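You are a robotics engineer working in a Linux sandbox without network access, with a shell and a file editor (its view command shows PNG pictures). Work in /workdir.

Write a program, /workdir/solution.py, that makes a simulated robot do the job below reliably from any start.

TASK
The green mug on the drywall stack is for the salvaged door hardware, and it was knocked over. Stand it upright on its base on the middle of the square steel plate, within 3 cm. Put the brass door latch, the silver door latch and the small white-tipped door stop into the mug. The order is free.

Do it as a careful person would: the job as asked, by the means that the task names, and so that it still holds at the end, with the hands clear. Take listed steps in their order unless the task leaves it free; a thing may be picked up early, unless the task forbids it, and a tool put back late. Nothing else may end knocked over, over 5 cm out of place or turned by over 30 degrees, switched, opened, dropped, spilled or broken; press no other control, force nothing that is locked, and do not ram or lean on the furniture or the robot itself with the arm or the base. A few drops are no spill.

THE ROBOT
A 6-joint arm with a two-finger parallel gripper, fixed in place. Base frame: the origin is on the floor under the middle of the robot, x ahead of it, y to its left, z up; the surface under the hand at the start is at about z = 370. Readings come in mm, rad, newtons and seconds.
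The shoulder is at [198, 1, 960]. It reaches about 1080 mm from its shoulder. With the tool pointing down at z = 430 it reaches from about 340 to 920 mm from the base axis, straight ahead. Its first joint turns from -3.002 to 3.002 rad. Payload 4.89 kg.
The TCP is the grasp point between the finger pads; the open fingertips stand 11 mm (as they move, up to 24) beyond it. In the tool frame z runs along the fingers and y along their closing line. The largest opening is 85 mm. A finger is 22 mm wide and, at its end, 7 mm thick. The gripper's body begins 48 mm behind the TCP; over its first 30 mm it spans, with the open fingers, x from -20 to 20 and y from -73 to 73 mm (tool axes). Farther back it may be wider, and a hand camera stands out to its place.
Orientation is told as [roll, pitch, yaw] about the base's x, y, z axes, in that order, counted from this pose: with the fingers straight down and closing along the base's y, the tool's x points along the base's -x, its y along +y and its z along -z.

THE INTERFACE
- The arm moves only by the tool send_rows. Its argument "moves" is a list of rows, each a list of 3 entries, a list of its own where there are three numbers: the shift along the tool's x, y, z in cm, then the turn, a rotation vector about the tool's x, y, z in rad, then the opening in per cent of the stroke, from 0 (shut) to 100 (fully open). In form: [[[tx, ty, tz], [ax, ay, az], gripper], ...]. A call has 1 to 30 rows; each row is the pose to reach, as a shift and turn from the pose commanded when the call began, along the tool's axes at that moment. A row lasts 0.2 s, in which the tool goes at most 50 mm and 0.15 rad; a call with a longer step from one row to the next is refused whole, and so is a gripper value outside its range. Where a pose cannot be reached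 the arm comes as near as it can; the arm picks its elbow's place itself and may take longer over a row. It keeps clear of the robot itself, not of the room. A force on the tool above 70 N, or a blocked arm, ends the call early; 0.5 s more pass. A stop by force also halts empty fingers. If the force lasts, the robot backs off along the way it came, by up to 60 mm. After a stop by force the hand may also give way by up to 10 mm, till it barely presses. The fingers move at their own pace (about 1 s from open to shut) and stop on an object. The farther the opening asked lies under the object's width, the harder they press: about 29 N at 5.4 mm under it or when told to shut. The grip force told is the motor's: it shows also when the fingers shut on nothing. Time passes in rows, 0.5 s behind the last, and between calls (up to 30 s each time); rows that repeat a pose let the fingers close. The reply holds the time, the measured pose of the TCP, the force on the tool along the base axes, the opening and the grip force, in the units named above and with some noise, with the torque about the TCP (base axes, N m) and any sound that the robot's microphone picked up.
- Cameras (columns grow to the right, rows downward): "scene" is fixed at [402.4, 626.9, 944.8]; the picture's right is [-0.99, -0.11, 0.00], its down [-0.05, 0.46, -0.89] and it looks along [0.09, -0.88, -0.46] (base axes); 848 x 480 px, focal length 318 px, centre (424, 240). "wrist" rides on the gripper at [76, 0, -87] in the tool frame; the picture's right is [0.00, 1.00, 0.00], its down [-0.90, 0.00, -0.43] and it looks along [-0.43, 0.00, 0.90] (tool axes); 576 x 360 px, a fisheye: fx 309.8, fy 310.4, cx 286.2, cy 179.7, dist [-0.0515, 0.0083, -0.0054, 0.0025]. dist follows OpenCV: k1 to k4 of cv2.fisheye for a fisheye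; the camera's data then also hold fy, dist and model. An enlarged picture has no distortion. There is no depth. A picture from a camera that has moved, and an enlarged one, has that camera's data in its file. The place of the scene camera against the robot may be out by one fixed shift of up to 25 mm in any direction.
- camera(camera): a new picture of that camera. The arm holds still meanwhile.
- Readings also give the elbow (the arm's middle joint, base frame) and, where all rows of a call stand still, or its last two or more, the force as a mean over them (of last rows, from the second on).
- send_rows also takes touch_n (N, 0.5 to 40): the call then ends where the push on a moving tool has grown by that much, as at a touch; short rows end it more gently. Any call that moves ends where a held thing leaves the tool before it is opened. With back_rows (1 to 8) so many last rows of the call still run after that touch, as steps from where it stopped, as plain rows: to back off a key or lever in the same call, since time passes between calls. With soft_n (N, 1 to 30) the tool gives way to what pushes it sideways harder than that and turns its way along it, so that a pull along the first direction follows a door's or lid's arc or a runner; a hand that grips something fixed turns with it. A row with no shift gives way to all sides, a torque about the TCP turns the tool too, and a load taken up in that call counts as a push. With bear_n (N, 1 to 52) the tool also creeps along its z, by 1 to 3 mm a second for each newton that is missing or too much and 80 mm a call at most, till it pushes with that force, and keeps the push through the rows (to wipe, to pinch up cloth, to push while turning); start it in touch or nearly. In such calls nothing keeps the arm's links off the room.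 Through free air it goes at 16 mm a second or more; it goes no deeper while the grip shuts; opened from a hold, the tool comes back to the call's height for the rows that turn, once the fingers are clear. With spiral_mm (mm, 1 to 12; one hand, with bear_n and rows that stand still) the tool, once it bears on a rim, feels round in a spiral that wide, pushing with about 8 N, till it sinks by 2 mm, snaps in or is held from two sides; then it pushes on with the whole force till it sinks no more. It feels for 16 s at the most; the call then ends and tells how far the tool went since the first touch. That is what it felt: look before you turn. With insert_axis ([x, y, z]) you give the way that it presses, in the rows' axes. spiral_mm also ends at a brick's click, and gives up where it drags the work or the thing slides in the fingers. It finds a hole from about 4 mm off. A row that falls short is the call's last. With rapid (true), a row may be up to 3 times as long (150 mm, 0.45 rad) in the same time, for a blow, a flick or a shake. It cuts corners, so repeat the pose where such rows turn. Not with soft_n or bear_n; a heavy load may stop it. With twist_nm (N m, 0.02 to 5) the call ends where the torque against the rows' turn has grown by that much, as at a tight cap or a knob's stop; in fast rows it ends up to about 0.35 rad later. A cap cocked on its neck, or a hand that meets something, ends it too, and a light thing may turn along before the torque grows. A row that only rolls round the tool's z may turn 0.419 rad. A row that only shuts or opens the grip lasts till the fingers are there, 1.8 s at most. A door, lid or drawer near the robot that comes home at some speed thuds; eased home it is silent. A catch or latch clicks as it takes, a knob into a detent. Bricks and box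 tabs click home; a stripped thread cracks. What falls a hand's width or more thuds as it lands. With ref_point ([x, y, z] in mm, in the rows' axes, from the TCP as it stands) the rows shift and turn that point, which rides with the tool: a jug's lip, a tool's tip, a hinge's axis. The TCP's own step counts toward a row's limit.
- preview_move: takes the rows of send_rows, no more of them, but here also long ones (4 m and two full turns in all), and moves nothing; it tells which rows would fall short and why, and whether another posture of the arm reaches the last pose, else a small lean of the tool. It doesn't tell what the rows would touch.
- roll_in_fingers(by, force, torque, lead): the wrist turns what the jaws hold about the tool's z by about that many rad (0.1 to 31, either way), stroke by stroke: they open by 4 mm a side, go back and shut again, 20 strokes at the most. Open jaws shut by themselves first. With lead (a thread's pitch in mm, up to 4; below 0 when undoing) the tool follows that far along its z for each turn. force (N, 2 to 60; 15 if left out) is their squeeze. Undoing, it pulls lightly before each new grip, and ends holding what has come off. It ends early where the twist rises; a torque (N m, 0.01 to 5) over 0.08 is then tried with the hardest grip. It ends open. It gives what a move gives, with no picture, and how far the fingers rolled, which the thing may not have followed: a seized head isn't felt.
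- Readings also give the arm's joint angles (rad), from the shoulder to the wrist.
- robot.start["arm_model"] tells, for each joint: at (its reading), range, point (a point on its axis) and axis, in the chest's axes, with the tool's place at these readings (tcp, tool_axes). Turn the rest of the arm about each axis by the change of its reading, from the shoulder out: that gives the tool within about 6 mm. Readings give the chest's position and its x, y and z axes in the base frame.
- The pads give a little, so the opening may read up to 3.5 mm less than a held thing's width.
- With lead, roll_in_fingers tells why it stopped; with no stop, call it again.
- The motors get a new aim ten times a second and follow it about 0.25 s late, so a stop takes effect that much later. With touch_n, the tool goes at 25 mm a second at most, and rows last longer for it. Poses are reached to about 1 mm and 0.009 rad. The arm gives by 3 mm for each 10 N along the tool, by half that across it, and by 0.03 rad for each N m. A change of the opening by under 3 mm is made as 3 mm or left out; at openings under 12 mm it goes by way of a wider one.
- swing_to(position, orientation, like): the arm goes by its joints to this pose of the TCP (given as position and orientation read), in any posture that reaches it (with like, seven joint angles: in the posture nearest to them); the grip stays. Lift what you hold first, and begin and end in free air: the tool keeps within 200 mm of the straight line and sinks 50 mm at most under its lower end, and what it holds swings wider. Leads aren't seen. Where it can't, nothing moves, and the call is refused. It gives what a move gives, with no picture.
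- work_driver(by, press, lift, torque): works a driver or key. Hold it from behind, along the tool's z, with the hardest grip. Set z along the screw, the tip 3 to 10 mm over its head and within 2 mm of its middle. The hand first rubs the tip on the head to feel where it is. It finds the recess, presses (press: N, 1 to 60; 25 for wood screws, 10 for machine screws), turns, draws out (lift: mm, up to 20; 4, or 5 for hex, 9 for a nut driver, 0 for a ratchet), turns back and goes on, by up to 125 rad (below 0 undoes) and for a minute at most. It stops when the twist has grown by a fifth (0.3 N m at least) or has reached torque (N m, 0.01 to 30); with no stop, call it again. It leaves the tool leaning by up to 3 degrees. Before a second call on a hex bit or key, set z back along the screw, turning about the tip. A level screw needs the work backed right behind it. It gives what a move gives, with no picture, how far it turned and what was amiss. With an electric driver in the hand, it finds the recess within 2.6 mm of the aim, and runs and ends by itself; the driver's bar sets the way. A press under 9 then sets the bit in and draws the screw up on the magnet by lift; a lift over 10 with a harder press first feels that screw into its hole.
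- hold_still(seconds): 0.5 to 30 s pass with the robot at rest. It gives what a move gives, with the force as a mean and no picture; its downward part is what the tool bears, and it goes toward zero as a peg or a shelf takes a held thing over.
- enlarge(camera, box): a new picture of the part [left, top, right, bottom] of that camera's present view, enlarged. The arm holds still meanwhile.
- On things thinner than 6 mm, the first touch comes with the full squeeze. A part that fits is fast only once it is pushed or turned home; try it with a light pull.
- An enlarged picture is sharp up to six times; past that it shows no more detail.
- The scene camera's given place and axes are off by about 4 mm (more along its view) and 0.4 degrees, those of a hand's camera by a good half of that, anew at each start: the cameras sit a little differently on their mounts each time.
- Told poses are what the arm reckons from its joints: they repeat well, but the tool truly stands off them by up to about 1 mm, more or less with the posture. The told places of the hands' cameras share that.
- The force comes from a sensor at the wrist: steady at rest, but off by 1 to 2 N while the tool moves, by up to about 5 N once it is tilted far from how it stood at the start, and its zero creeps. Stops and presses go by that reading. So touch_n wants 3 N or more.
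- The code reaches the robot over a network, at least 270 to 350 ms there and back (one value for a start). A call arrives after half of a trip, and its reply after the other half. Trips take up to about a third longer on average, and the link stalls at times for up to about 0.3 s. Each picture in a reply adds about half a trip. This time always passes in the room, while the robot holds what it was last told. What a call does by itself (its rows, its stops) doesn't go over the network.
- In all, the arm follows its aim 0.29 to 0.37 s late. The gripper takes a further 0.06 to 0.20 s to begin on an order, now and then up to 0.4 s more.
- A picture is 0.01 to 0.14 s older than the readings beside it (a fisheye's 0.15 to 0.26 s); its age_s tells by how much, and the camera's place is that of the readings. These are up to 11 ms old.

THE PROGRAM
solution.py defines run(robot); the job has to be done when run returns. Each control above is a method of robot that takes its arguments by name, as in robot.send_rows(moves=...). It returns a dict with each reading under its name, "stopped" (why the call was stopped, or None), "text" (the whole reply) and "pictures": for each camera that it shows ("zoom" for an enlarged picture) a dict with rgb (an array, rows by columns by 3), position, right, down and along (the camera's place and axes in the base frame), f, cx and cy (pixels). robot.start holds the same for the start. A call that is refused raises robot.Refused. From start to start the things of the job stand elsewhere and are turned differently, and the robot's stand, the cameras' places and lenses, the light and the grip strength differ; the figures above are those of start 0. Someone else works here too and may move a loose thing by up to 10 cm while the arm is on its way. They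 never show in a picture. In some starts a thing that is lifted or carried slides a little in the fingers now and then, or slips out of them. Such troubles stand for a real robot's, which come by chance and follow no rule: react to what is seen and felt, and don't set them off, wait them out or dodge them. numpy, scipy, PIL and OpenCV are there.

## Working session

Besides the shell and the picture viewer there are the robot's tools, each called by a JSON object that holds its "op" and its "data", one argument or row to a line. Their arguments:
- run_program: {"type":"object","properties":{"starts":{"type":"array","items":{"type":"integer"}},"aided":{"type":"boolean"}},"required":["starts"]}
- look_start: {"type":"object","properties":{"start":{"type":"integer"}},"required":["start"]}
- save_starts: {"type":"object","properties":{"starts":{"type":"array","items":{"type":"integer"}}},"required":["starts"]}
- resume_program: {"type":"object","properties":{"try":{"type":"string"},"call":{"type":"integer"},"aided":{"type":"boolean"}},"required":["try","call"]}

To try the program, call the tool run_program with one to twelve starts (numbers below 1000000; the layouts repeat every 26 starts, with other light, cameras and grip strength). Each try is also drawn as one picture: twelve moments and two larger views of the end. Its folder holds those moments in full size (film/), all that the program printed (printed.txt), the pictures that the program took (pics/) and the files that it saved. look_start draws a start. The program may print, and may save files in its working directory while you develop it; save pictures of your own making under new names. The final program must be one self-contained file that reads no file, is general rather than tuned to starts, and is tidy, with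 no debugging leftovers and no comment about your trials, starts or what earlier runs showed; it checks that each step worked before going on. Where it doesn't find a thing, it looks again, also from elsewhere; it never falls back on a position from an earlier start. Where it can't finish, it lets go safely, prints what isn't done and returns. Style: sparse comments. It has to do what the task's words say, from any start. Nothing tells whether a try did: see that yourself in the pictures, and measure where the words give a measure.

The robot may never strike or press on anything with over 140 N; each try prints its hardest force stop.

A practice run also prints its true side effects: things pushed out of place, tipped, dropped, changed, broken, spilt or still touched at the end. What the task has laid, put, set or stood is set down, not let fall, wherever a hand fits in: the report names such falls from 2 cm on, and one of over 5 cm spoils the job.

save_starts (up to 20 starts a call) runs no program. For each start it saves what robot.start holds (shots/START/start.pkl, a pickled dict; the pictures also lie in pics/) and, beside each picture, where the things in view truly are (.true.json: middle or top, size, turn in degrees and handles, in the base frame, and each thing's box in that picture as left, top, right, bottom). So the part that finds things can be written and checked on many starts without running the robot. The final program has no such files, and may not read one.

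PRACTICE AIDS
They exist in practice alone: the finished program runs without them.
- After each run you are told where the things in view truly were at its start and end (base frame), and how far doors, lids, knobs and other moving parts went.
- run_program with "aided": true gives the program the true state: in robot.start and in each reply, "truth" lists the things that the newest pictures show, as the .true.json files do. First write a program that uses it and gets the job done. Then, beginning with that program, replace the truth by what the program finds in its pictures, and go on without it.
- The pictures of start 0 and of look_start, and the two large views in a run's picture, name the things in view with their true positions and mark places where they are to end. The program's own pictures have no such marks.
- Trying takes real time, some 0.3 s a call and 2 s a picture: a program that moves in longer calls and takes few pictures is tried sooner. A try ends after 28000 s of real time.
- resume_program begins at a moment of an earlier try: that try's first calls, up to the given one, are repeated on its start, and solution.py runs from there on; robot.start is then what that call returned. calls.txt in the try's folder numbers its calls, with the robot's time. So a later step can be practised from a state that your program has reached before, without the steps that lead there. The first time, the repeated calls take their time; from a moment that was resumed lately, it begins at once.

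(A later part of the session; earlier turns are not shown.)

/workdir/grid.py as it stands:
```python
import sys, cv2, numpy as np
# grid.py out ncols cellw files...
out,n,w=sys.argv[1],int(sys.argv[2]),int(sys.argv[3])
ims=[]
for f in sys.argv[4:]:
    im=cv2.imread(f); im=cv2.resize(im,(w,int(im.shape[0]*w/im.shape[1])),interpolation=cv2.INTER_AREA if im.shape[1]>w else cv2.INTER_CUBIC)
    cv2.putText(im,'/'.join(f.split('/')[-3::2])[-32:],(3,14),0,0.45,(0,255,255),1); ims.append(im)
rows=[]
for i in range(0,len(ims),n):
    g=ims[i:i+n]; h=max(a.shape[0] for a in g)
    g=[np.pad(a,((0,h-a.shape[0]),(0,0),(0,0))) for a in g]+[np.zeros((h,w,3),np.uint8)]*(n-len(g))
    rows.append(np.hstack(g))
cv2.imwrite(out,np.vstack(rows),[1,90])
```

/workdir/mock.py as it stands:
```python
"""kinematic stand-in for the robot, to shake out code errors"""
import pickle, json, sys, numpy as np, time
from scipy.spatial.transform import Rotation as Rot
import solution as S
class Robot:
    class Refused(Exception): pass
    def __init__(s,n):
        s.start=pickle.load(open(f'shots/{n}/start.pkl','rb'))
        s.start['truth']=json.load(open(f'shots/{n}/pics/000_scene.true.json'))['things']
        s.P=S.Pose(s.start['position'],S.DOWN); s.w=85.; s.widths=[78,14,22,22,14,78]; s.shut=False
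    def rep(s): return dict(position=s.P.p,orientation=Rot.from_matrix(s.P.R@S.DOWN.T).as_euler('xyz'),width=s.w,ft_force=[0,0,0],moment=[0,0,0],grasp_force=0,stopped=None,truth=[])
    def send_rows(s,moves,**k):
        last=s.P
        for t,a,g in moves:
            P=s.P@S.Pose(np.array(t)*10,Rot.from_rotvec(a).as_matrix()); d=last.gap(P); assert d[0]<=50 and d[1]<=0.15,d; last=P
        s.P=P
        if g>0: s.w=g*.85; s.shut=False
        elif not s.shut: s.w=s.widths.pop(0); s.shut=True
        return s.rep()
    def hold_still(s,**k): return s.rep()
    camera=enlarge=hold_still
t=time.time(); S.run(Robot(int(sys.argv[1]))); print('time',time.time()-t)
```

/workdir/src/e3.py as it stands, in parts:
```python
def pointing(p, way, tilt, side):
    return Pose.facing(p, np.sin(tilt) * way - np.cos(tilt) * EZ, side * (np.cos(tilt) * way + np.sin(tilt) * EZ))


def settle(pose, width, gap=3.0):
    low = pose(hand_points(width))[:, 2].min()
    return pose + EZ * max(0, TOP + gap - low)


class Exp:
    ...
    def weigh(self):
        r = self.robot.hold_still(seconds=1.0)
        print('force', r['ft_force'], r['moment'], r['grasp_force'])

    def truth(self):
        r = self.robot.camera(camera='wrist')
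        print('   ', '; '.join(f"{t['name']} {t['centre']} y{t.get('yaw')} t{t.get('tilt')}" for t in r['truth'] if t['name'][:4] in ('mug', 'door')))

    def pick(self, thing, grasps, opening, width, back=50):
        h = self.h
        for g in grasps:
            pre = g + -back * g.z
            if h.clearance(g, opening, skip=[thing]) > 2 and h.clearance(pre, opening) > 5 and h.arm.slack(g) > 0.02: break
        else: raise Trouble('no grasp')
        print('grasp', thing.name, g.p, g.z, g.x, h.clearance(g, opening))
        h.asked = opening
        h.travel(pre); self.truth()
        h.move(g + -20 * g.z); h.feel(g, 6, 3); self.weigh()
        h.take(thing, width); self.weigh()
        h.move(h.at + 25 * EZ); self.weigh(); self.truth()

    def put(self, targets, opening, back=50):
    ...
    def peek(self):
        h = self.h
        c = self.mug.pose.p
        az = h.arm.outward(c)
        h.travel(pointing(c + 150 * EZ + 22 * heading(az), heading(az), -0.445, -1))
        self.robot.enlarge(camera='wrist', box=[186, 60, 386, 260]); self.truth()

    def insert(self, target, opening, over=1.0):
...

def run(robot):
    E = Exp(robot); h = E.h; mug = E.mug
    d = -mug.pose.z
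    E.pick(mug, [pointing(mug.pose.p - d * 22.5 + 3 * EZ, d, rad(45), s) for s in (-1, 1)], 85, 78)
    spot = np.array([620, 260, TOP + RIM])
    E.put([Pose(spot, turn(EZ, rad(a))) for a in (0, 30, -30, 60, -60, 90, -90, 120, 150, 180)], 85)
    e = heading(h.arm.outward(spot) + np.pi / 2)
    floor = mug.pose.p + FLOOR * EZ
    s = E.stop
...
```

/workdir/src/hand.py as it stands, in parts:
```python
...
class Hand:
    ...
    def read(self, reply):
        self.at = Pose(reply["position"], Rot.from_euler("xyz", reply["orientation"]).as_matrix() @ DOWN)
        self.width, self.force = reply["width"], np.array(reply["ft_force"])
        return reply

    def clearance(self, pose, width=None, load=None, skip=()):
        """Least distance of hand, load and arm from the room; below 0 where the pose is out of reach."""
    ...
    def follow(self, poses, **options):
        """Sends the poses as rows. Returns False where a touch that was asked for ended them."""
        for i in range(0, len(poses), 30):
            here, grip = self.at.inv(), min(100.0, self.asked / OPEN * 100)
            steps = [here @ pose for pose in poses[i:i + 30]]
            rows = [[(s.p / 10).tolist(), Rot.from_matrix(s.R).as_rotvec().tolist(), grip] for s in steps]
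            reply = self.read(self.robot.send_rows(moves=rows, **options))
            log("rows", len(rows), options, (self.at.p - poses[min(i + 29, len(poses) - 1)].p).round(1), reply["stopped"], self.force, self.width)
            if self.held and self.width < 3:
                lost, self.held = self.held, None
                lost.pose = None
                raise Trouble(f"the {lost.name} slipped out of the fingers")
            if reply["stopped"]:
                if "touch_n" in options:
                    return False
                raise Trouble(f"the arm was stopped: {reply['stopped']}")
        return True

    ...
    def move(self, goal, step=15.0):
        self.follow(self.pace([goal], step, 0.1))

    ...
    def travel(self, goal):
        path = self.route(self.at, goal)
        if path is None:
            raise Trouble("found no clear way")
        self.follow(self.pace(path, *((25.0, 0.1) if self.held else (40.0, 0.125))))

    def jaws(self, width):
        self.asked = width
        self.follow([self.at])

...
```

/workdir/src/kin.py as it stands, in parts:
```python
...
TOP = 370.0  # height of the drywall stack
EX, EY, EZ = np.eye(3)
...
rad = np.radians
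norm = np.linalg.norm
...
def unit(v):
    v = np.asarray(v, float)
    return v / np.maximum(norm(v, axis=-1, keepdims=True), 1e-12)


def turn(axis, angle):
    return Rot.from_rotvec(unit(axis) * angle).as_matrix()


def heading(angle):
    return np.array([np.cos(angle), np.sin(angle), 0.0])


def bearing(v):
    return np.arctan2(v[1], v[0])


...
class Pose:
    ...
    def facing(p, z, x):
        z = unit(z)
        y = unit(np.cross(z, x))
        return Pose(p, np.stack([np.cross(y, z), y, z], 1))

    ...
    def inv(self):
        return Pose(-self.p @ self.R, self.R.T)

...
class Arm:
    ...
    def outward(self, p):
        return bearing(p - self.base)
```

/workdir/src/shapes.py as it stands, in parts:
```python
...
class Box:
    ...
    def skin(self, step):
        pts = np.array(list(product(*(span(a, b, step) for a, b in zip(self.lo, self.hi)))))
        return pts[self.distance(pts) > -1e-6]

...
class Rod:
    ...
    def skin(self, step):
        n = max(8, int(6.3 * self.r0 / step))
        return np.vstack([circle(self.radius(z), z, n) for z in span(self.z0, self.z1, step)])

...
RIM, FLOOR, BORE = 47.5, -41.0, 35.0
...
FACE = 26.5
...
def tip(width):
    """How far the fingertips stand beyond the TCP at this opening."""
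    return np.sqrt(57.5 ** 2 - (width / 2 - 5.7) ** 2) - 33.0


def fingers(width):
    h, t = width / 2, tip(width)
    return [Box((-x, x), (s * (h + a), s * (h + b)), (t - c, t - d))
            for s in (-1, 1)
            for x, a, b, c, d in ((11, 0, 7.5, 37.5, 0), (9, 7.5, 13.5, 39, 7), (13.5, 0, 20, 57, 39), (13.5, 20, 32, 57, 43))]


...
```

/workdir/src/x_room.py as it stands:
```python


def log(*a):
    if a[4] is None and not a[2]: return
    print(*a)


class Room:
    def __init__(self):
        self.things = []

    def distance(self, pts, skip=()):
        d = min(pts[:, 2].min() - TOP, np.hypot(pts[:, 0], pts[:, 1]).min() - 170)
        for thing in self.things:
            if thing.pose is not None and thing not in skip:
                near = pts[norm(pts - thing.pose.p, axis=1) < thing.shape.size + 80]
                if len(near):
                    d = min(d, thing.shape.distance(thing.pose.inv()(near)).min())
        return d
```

View /workdir/pics/g.jpg

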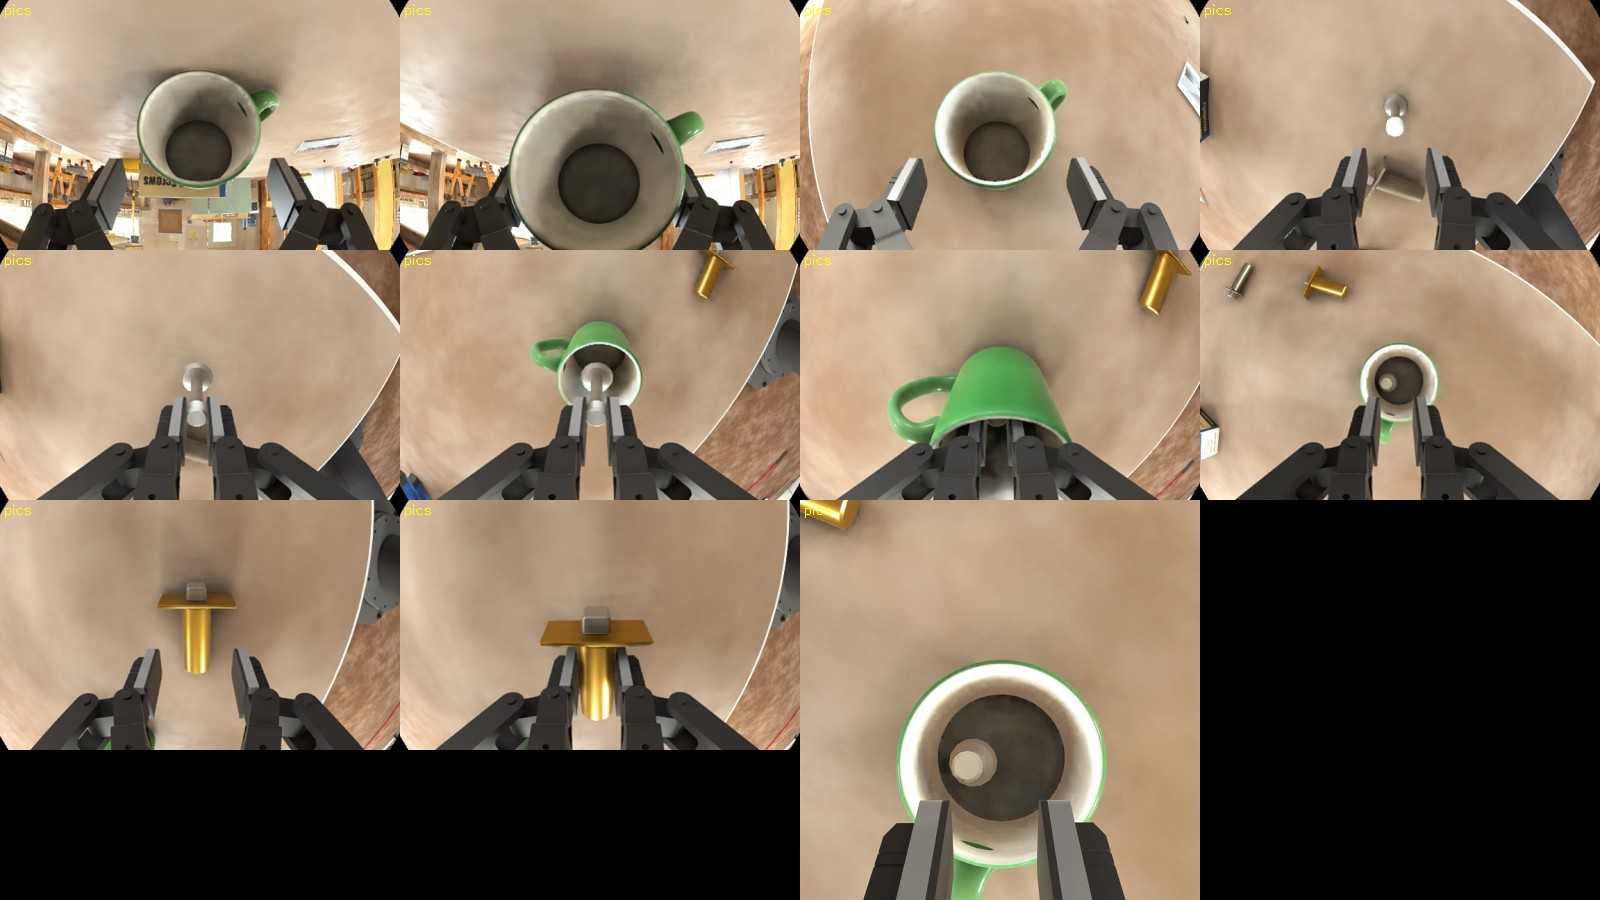

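```bash
cd /workdir && python3 - <<'E'
s=open('src/e3.py').read()
a=s.index("def run(robot):")
s=s[:a]+'''
    def refresh(self, thing, near):
        r = self.robot.camera(camera='scene')
        t = min((t for t in r['truth'] if t['name'] == 'door latch'), key=lambda t: norm(np.array(t['centre']) - near))
        print('refresh', t)
        thing.pose = Pose.facing(t['centre'], heading(rad(t['yaw'])) + 0.02 * EZ, EZ)

    def again(self, thing, step):
        for _ in range(3):
            try:
                return step()
            except Trouble as t:
                print('TROUBLE', t)
                self.h.jaws(44); self.h.move(self.h.at + 40 * EZ)
                self.refresh(thing, self.h.at.p)


def run(robot):
    E = Exp(robot); h = E.h; mug = E.mug
    d = -mug.pose.z
    E.pick(mug, [pointing(mug.pose.p - d * 22.5 + 3 * EZ, d, rad(45), s) for s in (-1, 1)], 85, 78)
    spot = np.array([620, 260, TOP + RIM])
    E.put([Pose(spot, turn(EZ, rad(a))) for a in (0, 30, -30, 60, -60, 90, -90, 120, 150, 180)], 85)
    e = heading(h.arm.outward(spot) + np.pi / 2)
    floor = mug.pose.p + FLOOR * EZ
    s = E.stop
    E.pick(s, [pointing(s.pose.p + EZ * (27 - 10 + tip(14)), -e, 0, k) for k in (1, -1)], 36, 14)
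    E.insert(Pose(floor + 27 * EZ - 13 * e, s.pose.R), 20)
    a, b = E.latches
    spot2 = np.array([560, 90, TOP + 12])

    def first():
        if a.pose.z @ e < 0.9:
            E.pick(a, [settle(pointing(a.pose.p + EZ * 10, unit(a.pose.z * [1, 1, 0]), 0, k), 22) for k in (1, -1)], 44, 22)
            E.put([Pose.facing(spot2, e + 0.02 * EZ, EZ)], 40)
        w = unit(a.pose.z * [1, 1, 0])
        g = pointing(a.pose.p - 24 * w, w, rad(55), 1); g = settle(g + g.z * (8 - tip(22)), 22)
        E.pick(a, [g], 44, 22)
        lean = rad(9)
        ax = -(np.cos(lean) * EZ + np.sin(lean) * e)
        E.insert(Pose.facing(floor - 4 * e - 37 * ax + 1.5 * EZ, ax, e), 27)
    E.again(a, first)

    def second():
        way = -unit(b.pose.z * [1, 1, 0]); t = rad(20)
        gs = []
        for k in (1, -1):
            g = settle(pointing(b.pose.p - EZ * 10, way, t, k), 14)
            pts = b.pose.inv()(g(np.vstack([f.skin(3) for f in fingers(14)])))
            gs.append(g + way * (pts[pts[:, 0] < 13, 2].min() - FACE))
        E.pick(b, gs, 32, 14)
        f = heading(bearing(e) - rad(110))
        ax = unit(61 * EZ - 19 * f)
        targets = [Pose.facing(floor + 19 * f + 37 * ax + 16 * EZ, ax, k * w) for w in (f, e, np.cross(EZ, e)) for k in (1, -1)]
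        targets = [t for t in targets if h.clearance(t @ h.hold.inv() + 100 * EZ) > 10 and h.clearance(t @ h.hold.inv(), skip=[mug]) > 10]
        E.insert(targets[0], 24)
    E.again(b, second)
    w = heading(h.arm.outward(E.plate.pose.p))
    E.pick(mug, [pointing(mug.pose.p + 28 * EZ, heading(bearing(mug.pose.x) + rad(a)), rad(33), -1) for a in (0, 20, -20, 40, -40)], 85, 78)
    hz = unit(h.at.z * [1, 1, 0])
    E.put([Pose(E.plate.pose.p + 49 * EZ, turn(EZ, bearing(w) + rad(a) - bearing(hz)) @ mug.pose.R) for a in (0, -5, 5, -10, 10)], 85)
    robot.camera(camera='scene')
'''
s=s.replace("        r = self.robot.hold_still(seconds=1.0)\n        print('force', r['ft_force'], r['moment'], r['grasp_force'])","        pass")
s=s.replace("        h.travel(pre); self.truth()","        h.travel(pre)").replace("        h.travel(pointing(c + 150","        h.asked = 85\n        h.travel(pointing(c + 150")
s=s.replace("box=[186, 60, 386, 260]","box=[206, 100, 366, 260]")
open('src/e3.py','w').write(s)
E
sed -i 's/reply\["stopped"\], self.force/reply["stopped"] and reply["stopped"][:40], self.force/' src/hand.py
cat src/kin.py src/shapes.py src/hand.py src/x_room.py src/e3.py > solution.py; python3 mock.py 24 2>&1| grep -v '^rows\|^  ' 
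```

```text
grasp mug [774.93 -66.06 412.77] [ 0.71 -0.02 -0.71] [-0.71  0.02 -0.71] 3.7290904551292314
down at [ 0.  0. -5.]
grasp stop [ 610.   -198.    438.49] [ 0. -0. -1.] [ 0.42 -0.91  0.  ] 10.999999999999954
insert stop short by 7 clear 13.5 0.6408286033442101
touched False down at [0. 0. 7.]
grasp latch [532.    95.   397.26] [ 0. -0. -1.] [ 0.05 -1.    0.  ] 5.113944994544454
down at [ 0. -0. -5.]
grasp latch [575.7   56.15 395.92] [-0.34  0.74 -0.57] [-0.24  0.52  0.82] 4.212509036612971
insert latch short by 32 clear 38.904958744718385 0.4897883372794989
touched False down at [ 0.  0. 32.]
grasp latch [ 617.21 -111.58  399.77] [-0.34  0.01 -0.94] [-0.94  0.03  0.34] 0.3211588771399647
insert latch short by 12 clear 30.924556451415185 0.028795404427052418
touched False down at [ 0.  0. 12.]
grasp mug [620.  260.  445.5] [ 0.54  0.   -0.84] [-0.84  0.   -0.54] 3.512879826907991
down at [ 0.  0. -5.]
time 1.320594310760498
```

{"op": "run_program", "data": {
  "starts": [24,50],
  "aided": true
}}

```text
start 24: the program crashed; ended at 49 s after 20 calls; force stops 0; side effects: none; picture: runs/008_start24/film.png
truly, at the start (base frame, mm): mug middle [798.0, -50.0, 401.0], turned 88.0 degrees; square steel cover middle [990.0, 168.0, 371.0], turned 13.0 degrees; door stop middle [610.0, -198.0, 397.0], turned -9.0 degrees; door latch middle [532.0, 95.0, 382.0], turned -87.0 degrees; door latch middle [572.0, -110.0, 382.0], turned -2.0 degrees
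truly, at the end (base frame, mm): mug middle [640.0, 265.0, 417.0], turned 2.0 degrees; square steel cover middle [990.0, 168.0, 371.0], turned 13.0 degrees; door stop middle [618.0, 20.0, 397.0], turned 1.0 degrees; door latch middle [532.0, 95.0, 382.0], turned -87.0 degrees; door latch middle [572.0, -110.0, 382.0], turned -2.0 degrees; drywall screw box middle [900.0, -88.0, 412.0], turned 90.0 degrees
grasp mug [774.93 -66.06 412.77] [ 0.71 -0.02 -0.71] [-0.71  0.02 -0.71] 3.7290904551292314
rows 7 {'touch_n': 6} [ 0.2 -0.2 -0.2] None [ 1.5 -0.3  2.9] 85.3
    mug [798.0, -51.0, 424.0] y90.0 t89; door stop [610.0, -198.0, 397.0] y-9.0 t0; door latch [532.0, 95.0, 382.0] y-87.0 t1; door latch [572.0, -110.0, 382.0] y-2.0 t1
rows 10 {'touch_n': 4} [ 0.3 -0.1  9.8] stopped in row 4: the force on the tool  [ 0.3 -2.6 -1.7] 78.8
down at [ 0.29 -0.06  4.79]
    mug [640.0, 265.0, 417.0] y2.0 t0; door stop [610.0, -198.0, 397.0] y-9.0 t0; door latch [532.0, 95.0, 382.0] y-87.0 t1; door latch [572.0, -110.0, 382.0] y-2.0 t1
grasp stop [ 610.   -198.    438.49] [ 0. -0. -1.] [ 0.42 -0.91  0.  ] 10.999999999999954
rows 7 {'touch_n': 6} [-0.1  0.1 -0.1] None [-0.3  0.   0.9] 36.4
    mug [640.0, 265.0, 417.0] y2.0 t0; door stop [609.0, -198.0, 422.0] y-9.0 t0; door latch [532.0, 95.0, 382.0] y-87.0 t1; door latch [572.0, -110.0, 382.0] y-2.0 t1
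insert stop short by 7 clear 13.5 0.6413435971585413
rows 24 {} [  -6.5 -177.6    9.7] stopped in row 16: the held thing left t [ 0.1 -0.7  0.1] 0.0
Traceback (most recent call last):
  File "solution.py", line 550, in run
    E.insert(Pose(floor + 27 * EZ - 13 * e, s.pose.R), 20)
    ~~~~~~~~^^^^^^^^^^^^^^^^^^^^^^^^^^^^^^^^^^^^^^^^^^^^^^
  File "solution.py", line 515, in insert
    h.travel(g + up * EZ); self.truth()
    ~~~~~~~~^^^^^^^^^^^^^
  File "solution.py", line 400, in travel
    self.follow(self.pace(path, *((25.0, 0.1) if self.held else (40.0, 0.125))))
    ~~~~~~~~~~~^^^^^^^^^^^^^^^^^^^^^^^^^^^^^^^^^^^^^^^^^^^^^^^^^^^^^^^^^^^^^^^^^
  File "solution.py", line 349, in follow
    raise Trouble(f"the {lost.name} slipped out of the fingers")
<run_path>.Trouble: the stop slipped out of the fingers

start 50: the program ran to its end; ended at 199 s after 88 calls; force stops 0; side effects: none; picture: runs/008_start50/film.png
truly, at the start (base frame, mm): mug middle [798.0, -50.0, 401.0], turned 88.0 degrees; square steel cover middle [990.0, 168.0, 371.0], turned 13.0 degrees; door stop middle [610.0, -198.0, 397.0], turned -9.0 degrees; door latch middle [532.0, 95.0, 382.0], turned -87.0 degrees; door latch middle [572.0, -110.0, 382.0], turned -2.0 degrees
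truly, at the end (base frame, mm): mug middle [1011.0, 170.0, 420.0], turned 6.0 degrees; square steel cover middle [990.0, 168.0, 371.0], turned 13.0 degrees; door stop middle [1008.0, 153.0, 407.0], turned 14.0 degrees; door latch middle [998.0, 172.0, 418.0], turned -145.0 degrees; door latch middle [978.0, 169.0, 473.0], turned -169.0 degrees; drywall screw box middle [900.0, -88.0, 412.0], turned 90.0 degrees; bit case lid middle [1110.0, -230.0, 399.0], turned to -0.0 degrees (shut 0.0, open 120.0); bit case middle [1110.0, -230.0, 382.0], turned 78.0 degrees
truly, parts that move: bit case lid turns from 0 (shut) to 120 (open) degrees: -0 at the start, -0 to -0 on the way, -0 at the end
0] y114.0 t1; door latch [572.0, -110.0, 382.0] y-2.0 t1
insert latch short by 32 clear 38.904958744718385 0.49203243367271976
    mug [640.0, 257.0, 417.0] y-5.0 t0; door stop [625.0, 248.0, 404.0] y-1.0 t0; door latch [619.0, 261.0, 523.0] y-61.0 t99; door latch [572.0, -110.0, 382.0] y-2.0 t1
rows 30 {'touch_n': 4} [-0.4 -0.5 18.6] stopped in row 25: the force on the tool [0.9 0.5 2. ] 22.0
touched True down at [-0.39 -0.55 53.05]
    mug [640.0, 257.0, 417.0] y-5.0 t0; door stop [625.0, 248.0, 404.0] y-1.0 t0; door latch [619.0, 261.0, 467.0] y-61.0 t99; door latch [572.0, -110.0, 382.0] y-2.0 t1
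    mug [640.0, 257.0, 417.0] y-5.0 t0; door stop [634.0, 242.0, 404.0] y3.0 t0; door latch [622.0, 259.0, 414.0] y153.0 t90; door latch [572.0, -110.0, 382.0] y-2.0 t1
grasp latch [ 617.21 -111.58  399.77] [-0.34  0.01 -0.94] [-0.94  0.03  0.34] 0.3211588771399647
rows 7 {'touch_n': 6} [-0.2  0.1  0. ] None [ 0.6  0.8 -0.3] 32.5
    mug [640.0, 257.0, 417.0] y-5.0 t0; door stop [634.0, 242.0, 404.0] y3.0 t0; door latch [622.0, 259.0, 414.0] y153.0 t90; door latch [572.0, -110.0, 407.0] y-2.0 t1
insert latch short by 12 clear 30.69209559548449 0.026647039288850483
    mug [640.0, 257.0, 417.0] y-5.0 t0; door stop [634.0, 242.0, 404.0] y3.0 t0; door latch [622.0, 259.0, 414.0] y153.0 t90; door latch [628.0, 261.0, 523.0] y-176.0 t96
rows 30 {'touch_n': 4} [ 1.1 -0.3 39.7] stopped in row 17: the force on the tool [0.9 1.4 3.8] 13.9
touched True down at [ 1.15 -0.29 61.48]
    mug [640.0, 257.0, 417.0] y-5.0 t0; door stop [634.0, 242.0, 404.0] y3.0 t0; door latch [623.0, 259.0, 414.0] y-173.0 t90; door latch [629.0, 260.0, 489.0] y-176.0 t96
    mug [640.0, 257.0, 417.0] y-5.0 t0; door stop [634.0, 242.0, 404.0] y3.0 t0; door latch [628.0, 262.0, 415.0] y-156.0 t90; door latch [608.0, 263.0, 470.0] y180.0 t109
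grasp mug [620.  260.  445.5] [ 0.54  0.   -0.84] [-0.84  0.   -0.54] 3.512879826907991
rows 7 {'touch_n': 6} [-10.    0.   15.7] stopped in row 3: the force on the tool  [-1.7 -0.1  0.7] 85.3
    mug [640.0, 258.0, 442.0] y-5.0 t0; door stop [634.0, 242.0, 428.0] y3.0 t0; door latch [628.0, 263.0, 439.0] y-157.0 t90; door latch [608.0, 264.0, 494.0] y-179.0 t109
rows 9 {'touch_n': 4} [0.5 0.1 5.6] stopped in row 9: the force on the tool  [ 0.7 -0.3 -1.8] 78.3
down at [0.51 0.13 0.6 ]
    mug [1011.0, 170.0, 420.0] y6.0 t0; door stop [1008.0, 153.0, 407.0] y14.0 t0; door latch [998.0, 172.0, 418.0] y-145.0 t90; door latch [978.0, 169.0, 473.0] y-169.0 t109
```

```bash
cd /workdir/runs/008_start50; python3 /workdir/grid.py /workdir/pics/g.jpg 4 400 $(ls pics/*wrist.png | tail -n 14 | sed -n '1,3p;5,7p;9,11p') pics/*zoom.png
```

```text
(no output)
```

View /workdir/pics/g.jpg

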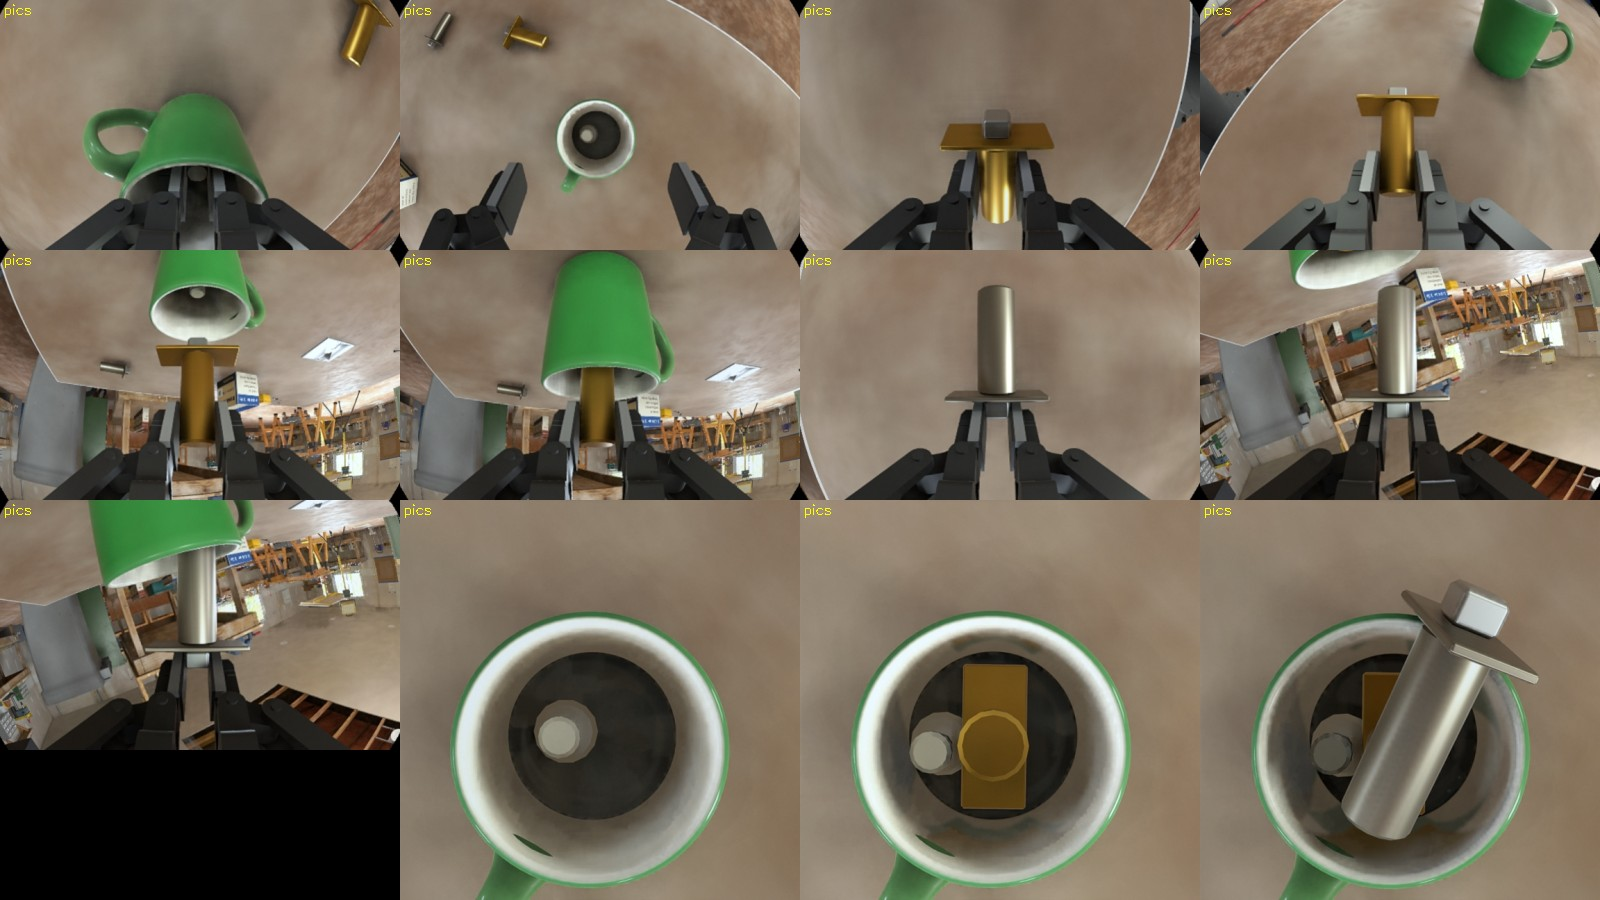

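```bash
cd /workdir
cat > src/view.py <<'E'


# ---------------------------------------------------------------- pictures

class View:
    """A picture with its lens and place."""

    def __init__(self, pic, fix=Pose()):
        self.rgb = np.ascontiguousarray(pic["rgb"][..., :3])
        axes = Rot.from_matrix(np.array([pic["right"], pic["down"], pic["along"]]).T).as_matrix()
        self.pose = Pose(pic["position"], axes) @ fix
        self.f = np.array([pic["f"], pic.get("fy", pic["f"])])
        self.c = np.array([pic["cx"], pic["cy"]])
        self.lens = np.array(pic["dist"]) if pic.get("model") == "fisheye" else None
        self.size = np.array(self.rgb.shape[1::-1])
        self.hidden = np.zeros(self.rgb.shape[:2], bool)
        self.log = np.log(self.rgb.astype(np.float32) + 12)
        self.slopes = {}

    def bend(self, a):
        k, s = self.lens, a * a
        return a * (1 + s * (k[0] + s * (k[1] + s * (k[2] + s * k[3]))))

    def project(self, pts):
        v = (pts - self.pose.p) @ self.pose.R
        if self.lens is None:
            return v[..., :2] / np.maximum(v[..., 2:], 1e-3) * self.f + self.c
        r = np.hypot(v[..., :1], v[..., 1:2]) + 1e-9
        return v[..., :2] / r * self.bend(np.arctan2(r, v[..., 2:])) * self.f + self.c

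    def at_height(self, px, z):
        v = (np.asarray(px, float) - self.c) / self.f
        r = norm(v, axis=-1, keepdims=True) + 1e-9
        a = np.arctan(r)
        for _ in range(0 if self.lens is None else 10):
            a = a + r - self.bend(a)
        ray = np.concatenate([v / r * np.sin(a), np.cos(a)], -1) @ self.pose.R.T
        return self.pose.p + ray * (z - self.pose.p[2]) / np.minimum(ray[..., 2:], -1e-3)

    def sample(self, image, px, how=cv2.INTER_LINEAR, outside=0):
        flat = px.reshape(-1, px.shape[-2], 2).astype(np.float32)
        out = cv2.remap(image, flat, None, how, borderMode=cv2.BORDER_CONSTANT, borderValue=outside)
        return out.reshape(px.shape[:-1] + image.shape[2:])

    def shows(self, px):
        return self.sample(self.hidden.view(np.uint8), px, cv2.INTER_NEAREST, 1) == 0

    def slope(self, blur):
        """Relative change of each colour per pixel, along columns and rows."""
        if blur not in self.slopes:
            soft = cv2.GaussianBlur(self.log, None, blur)
            self.slopes[blur] = [cv2.Sobel(soft, -1, *way) / 8 for way in ((1, 0), (0, 1))]
        return self.slopes[blur]

    def outline(self, clouds, grow=0):
        """Mask of the convex outlines of some point clouds."""
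        mask = np.zeros(self.hidden.shape, np.uint8)
        for pts in clouds:
            px = np.clip(self.project(pts), -5000, 5000) * 8
            cv2.fillConvexPoly(mask, cv2.convexHull(px.astype(np.int32)), 1, shift=3)
        return grown(mask, grow)

    def green(self):
        r, g, b = cv2.GaussianBlur(self.log, None, 1.0).transpose(2, 0, 1)
        return (g - r > 0.15) & (g - b > 0.2) & ~self.hidden


def grown(mask, pixels):
    size = 2 * int(round(pixels)) + 1
    return cv2.dilate(mask.astype(np.uint8), cv2.getStructuringElement(cv2.MORPH_ELLIPSE, (size, size))) > 0
E
cat > dev.py <<'E'
import json, glob, pickle, sys, time
for _f in ('kin','shapes','view','room','find'):
    try: exec(open(f'/workdir/src/{_f}.py').read())
    except FileNotFoundError: pass
np.set_printoptions(precision=2,suppress=True,linewidth=170)
def loadpic(f):
    d=json.load(open(f[:-4]+'.json')); d['rgb']=cv2.imread(f)[:,:,::-1].copy(); return d
def load(f): return View(loadpic(f))
def mont(ims,n,f='pics/g.jpg'):
    ims=list(ims)
    while len(ims)%n: ims.append(np.zeros_like(ims[0]))
    cv2.imwrite('/workdir/'+f,np.vstack([np.hstack(ims[i:i+n]) for i in range(0,len(ims),n)])[:,:,::-1],[1,88])
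E
cat > t6.py <<'E'
from dev import *
ims=[]
for s in (0,2,5,7,9,11,13,14,18,21,23,24):
    v=View(pickle.load(open(f'shots/{s}/start.pkl','rb'))['pictures']['wrist'])
    gx,gy=v.slope(1.3); m=np.sqrt((gx**2+gy**2).max(-1))
    im=v.rgb.copy()
    im[m>0.014]=(0,0,255); im[m>0.02]=(255,255,0); im[m>0.03]=(255,0,0)
    print(s,np.median(m[60:200,200:380]),np.percentile(m[60:200,200:380],25))
    ims.append(im)
mont(ims,3)
E
python3 t6.py
```

```text
0 0.0063249976 0.003984162
2 0.0058613764 0.0038704653
5 0.00773997 0.0052041286
7 0.007976077 0.0052934503
9 0.0061077783 0.0039329333
11 0.006924505 0.0041201846
13 0.005578722 0.003592986
14 0.00553911 0.0036270435
18 0.0051715244 0.0032852679
21 0.007899634 0.004668249
23 0.010157252 0.0057387077
24 0.0057163457 0.0036955609
```

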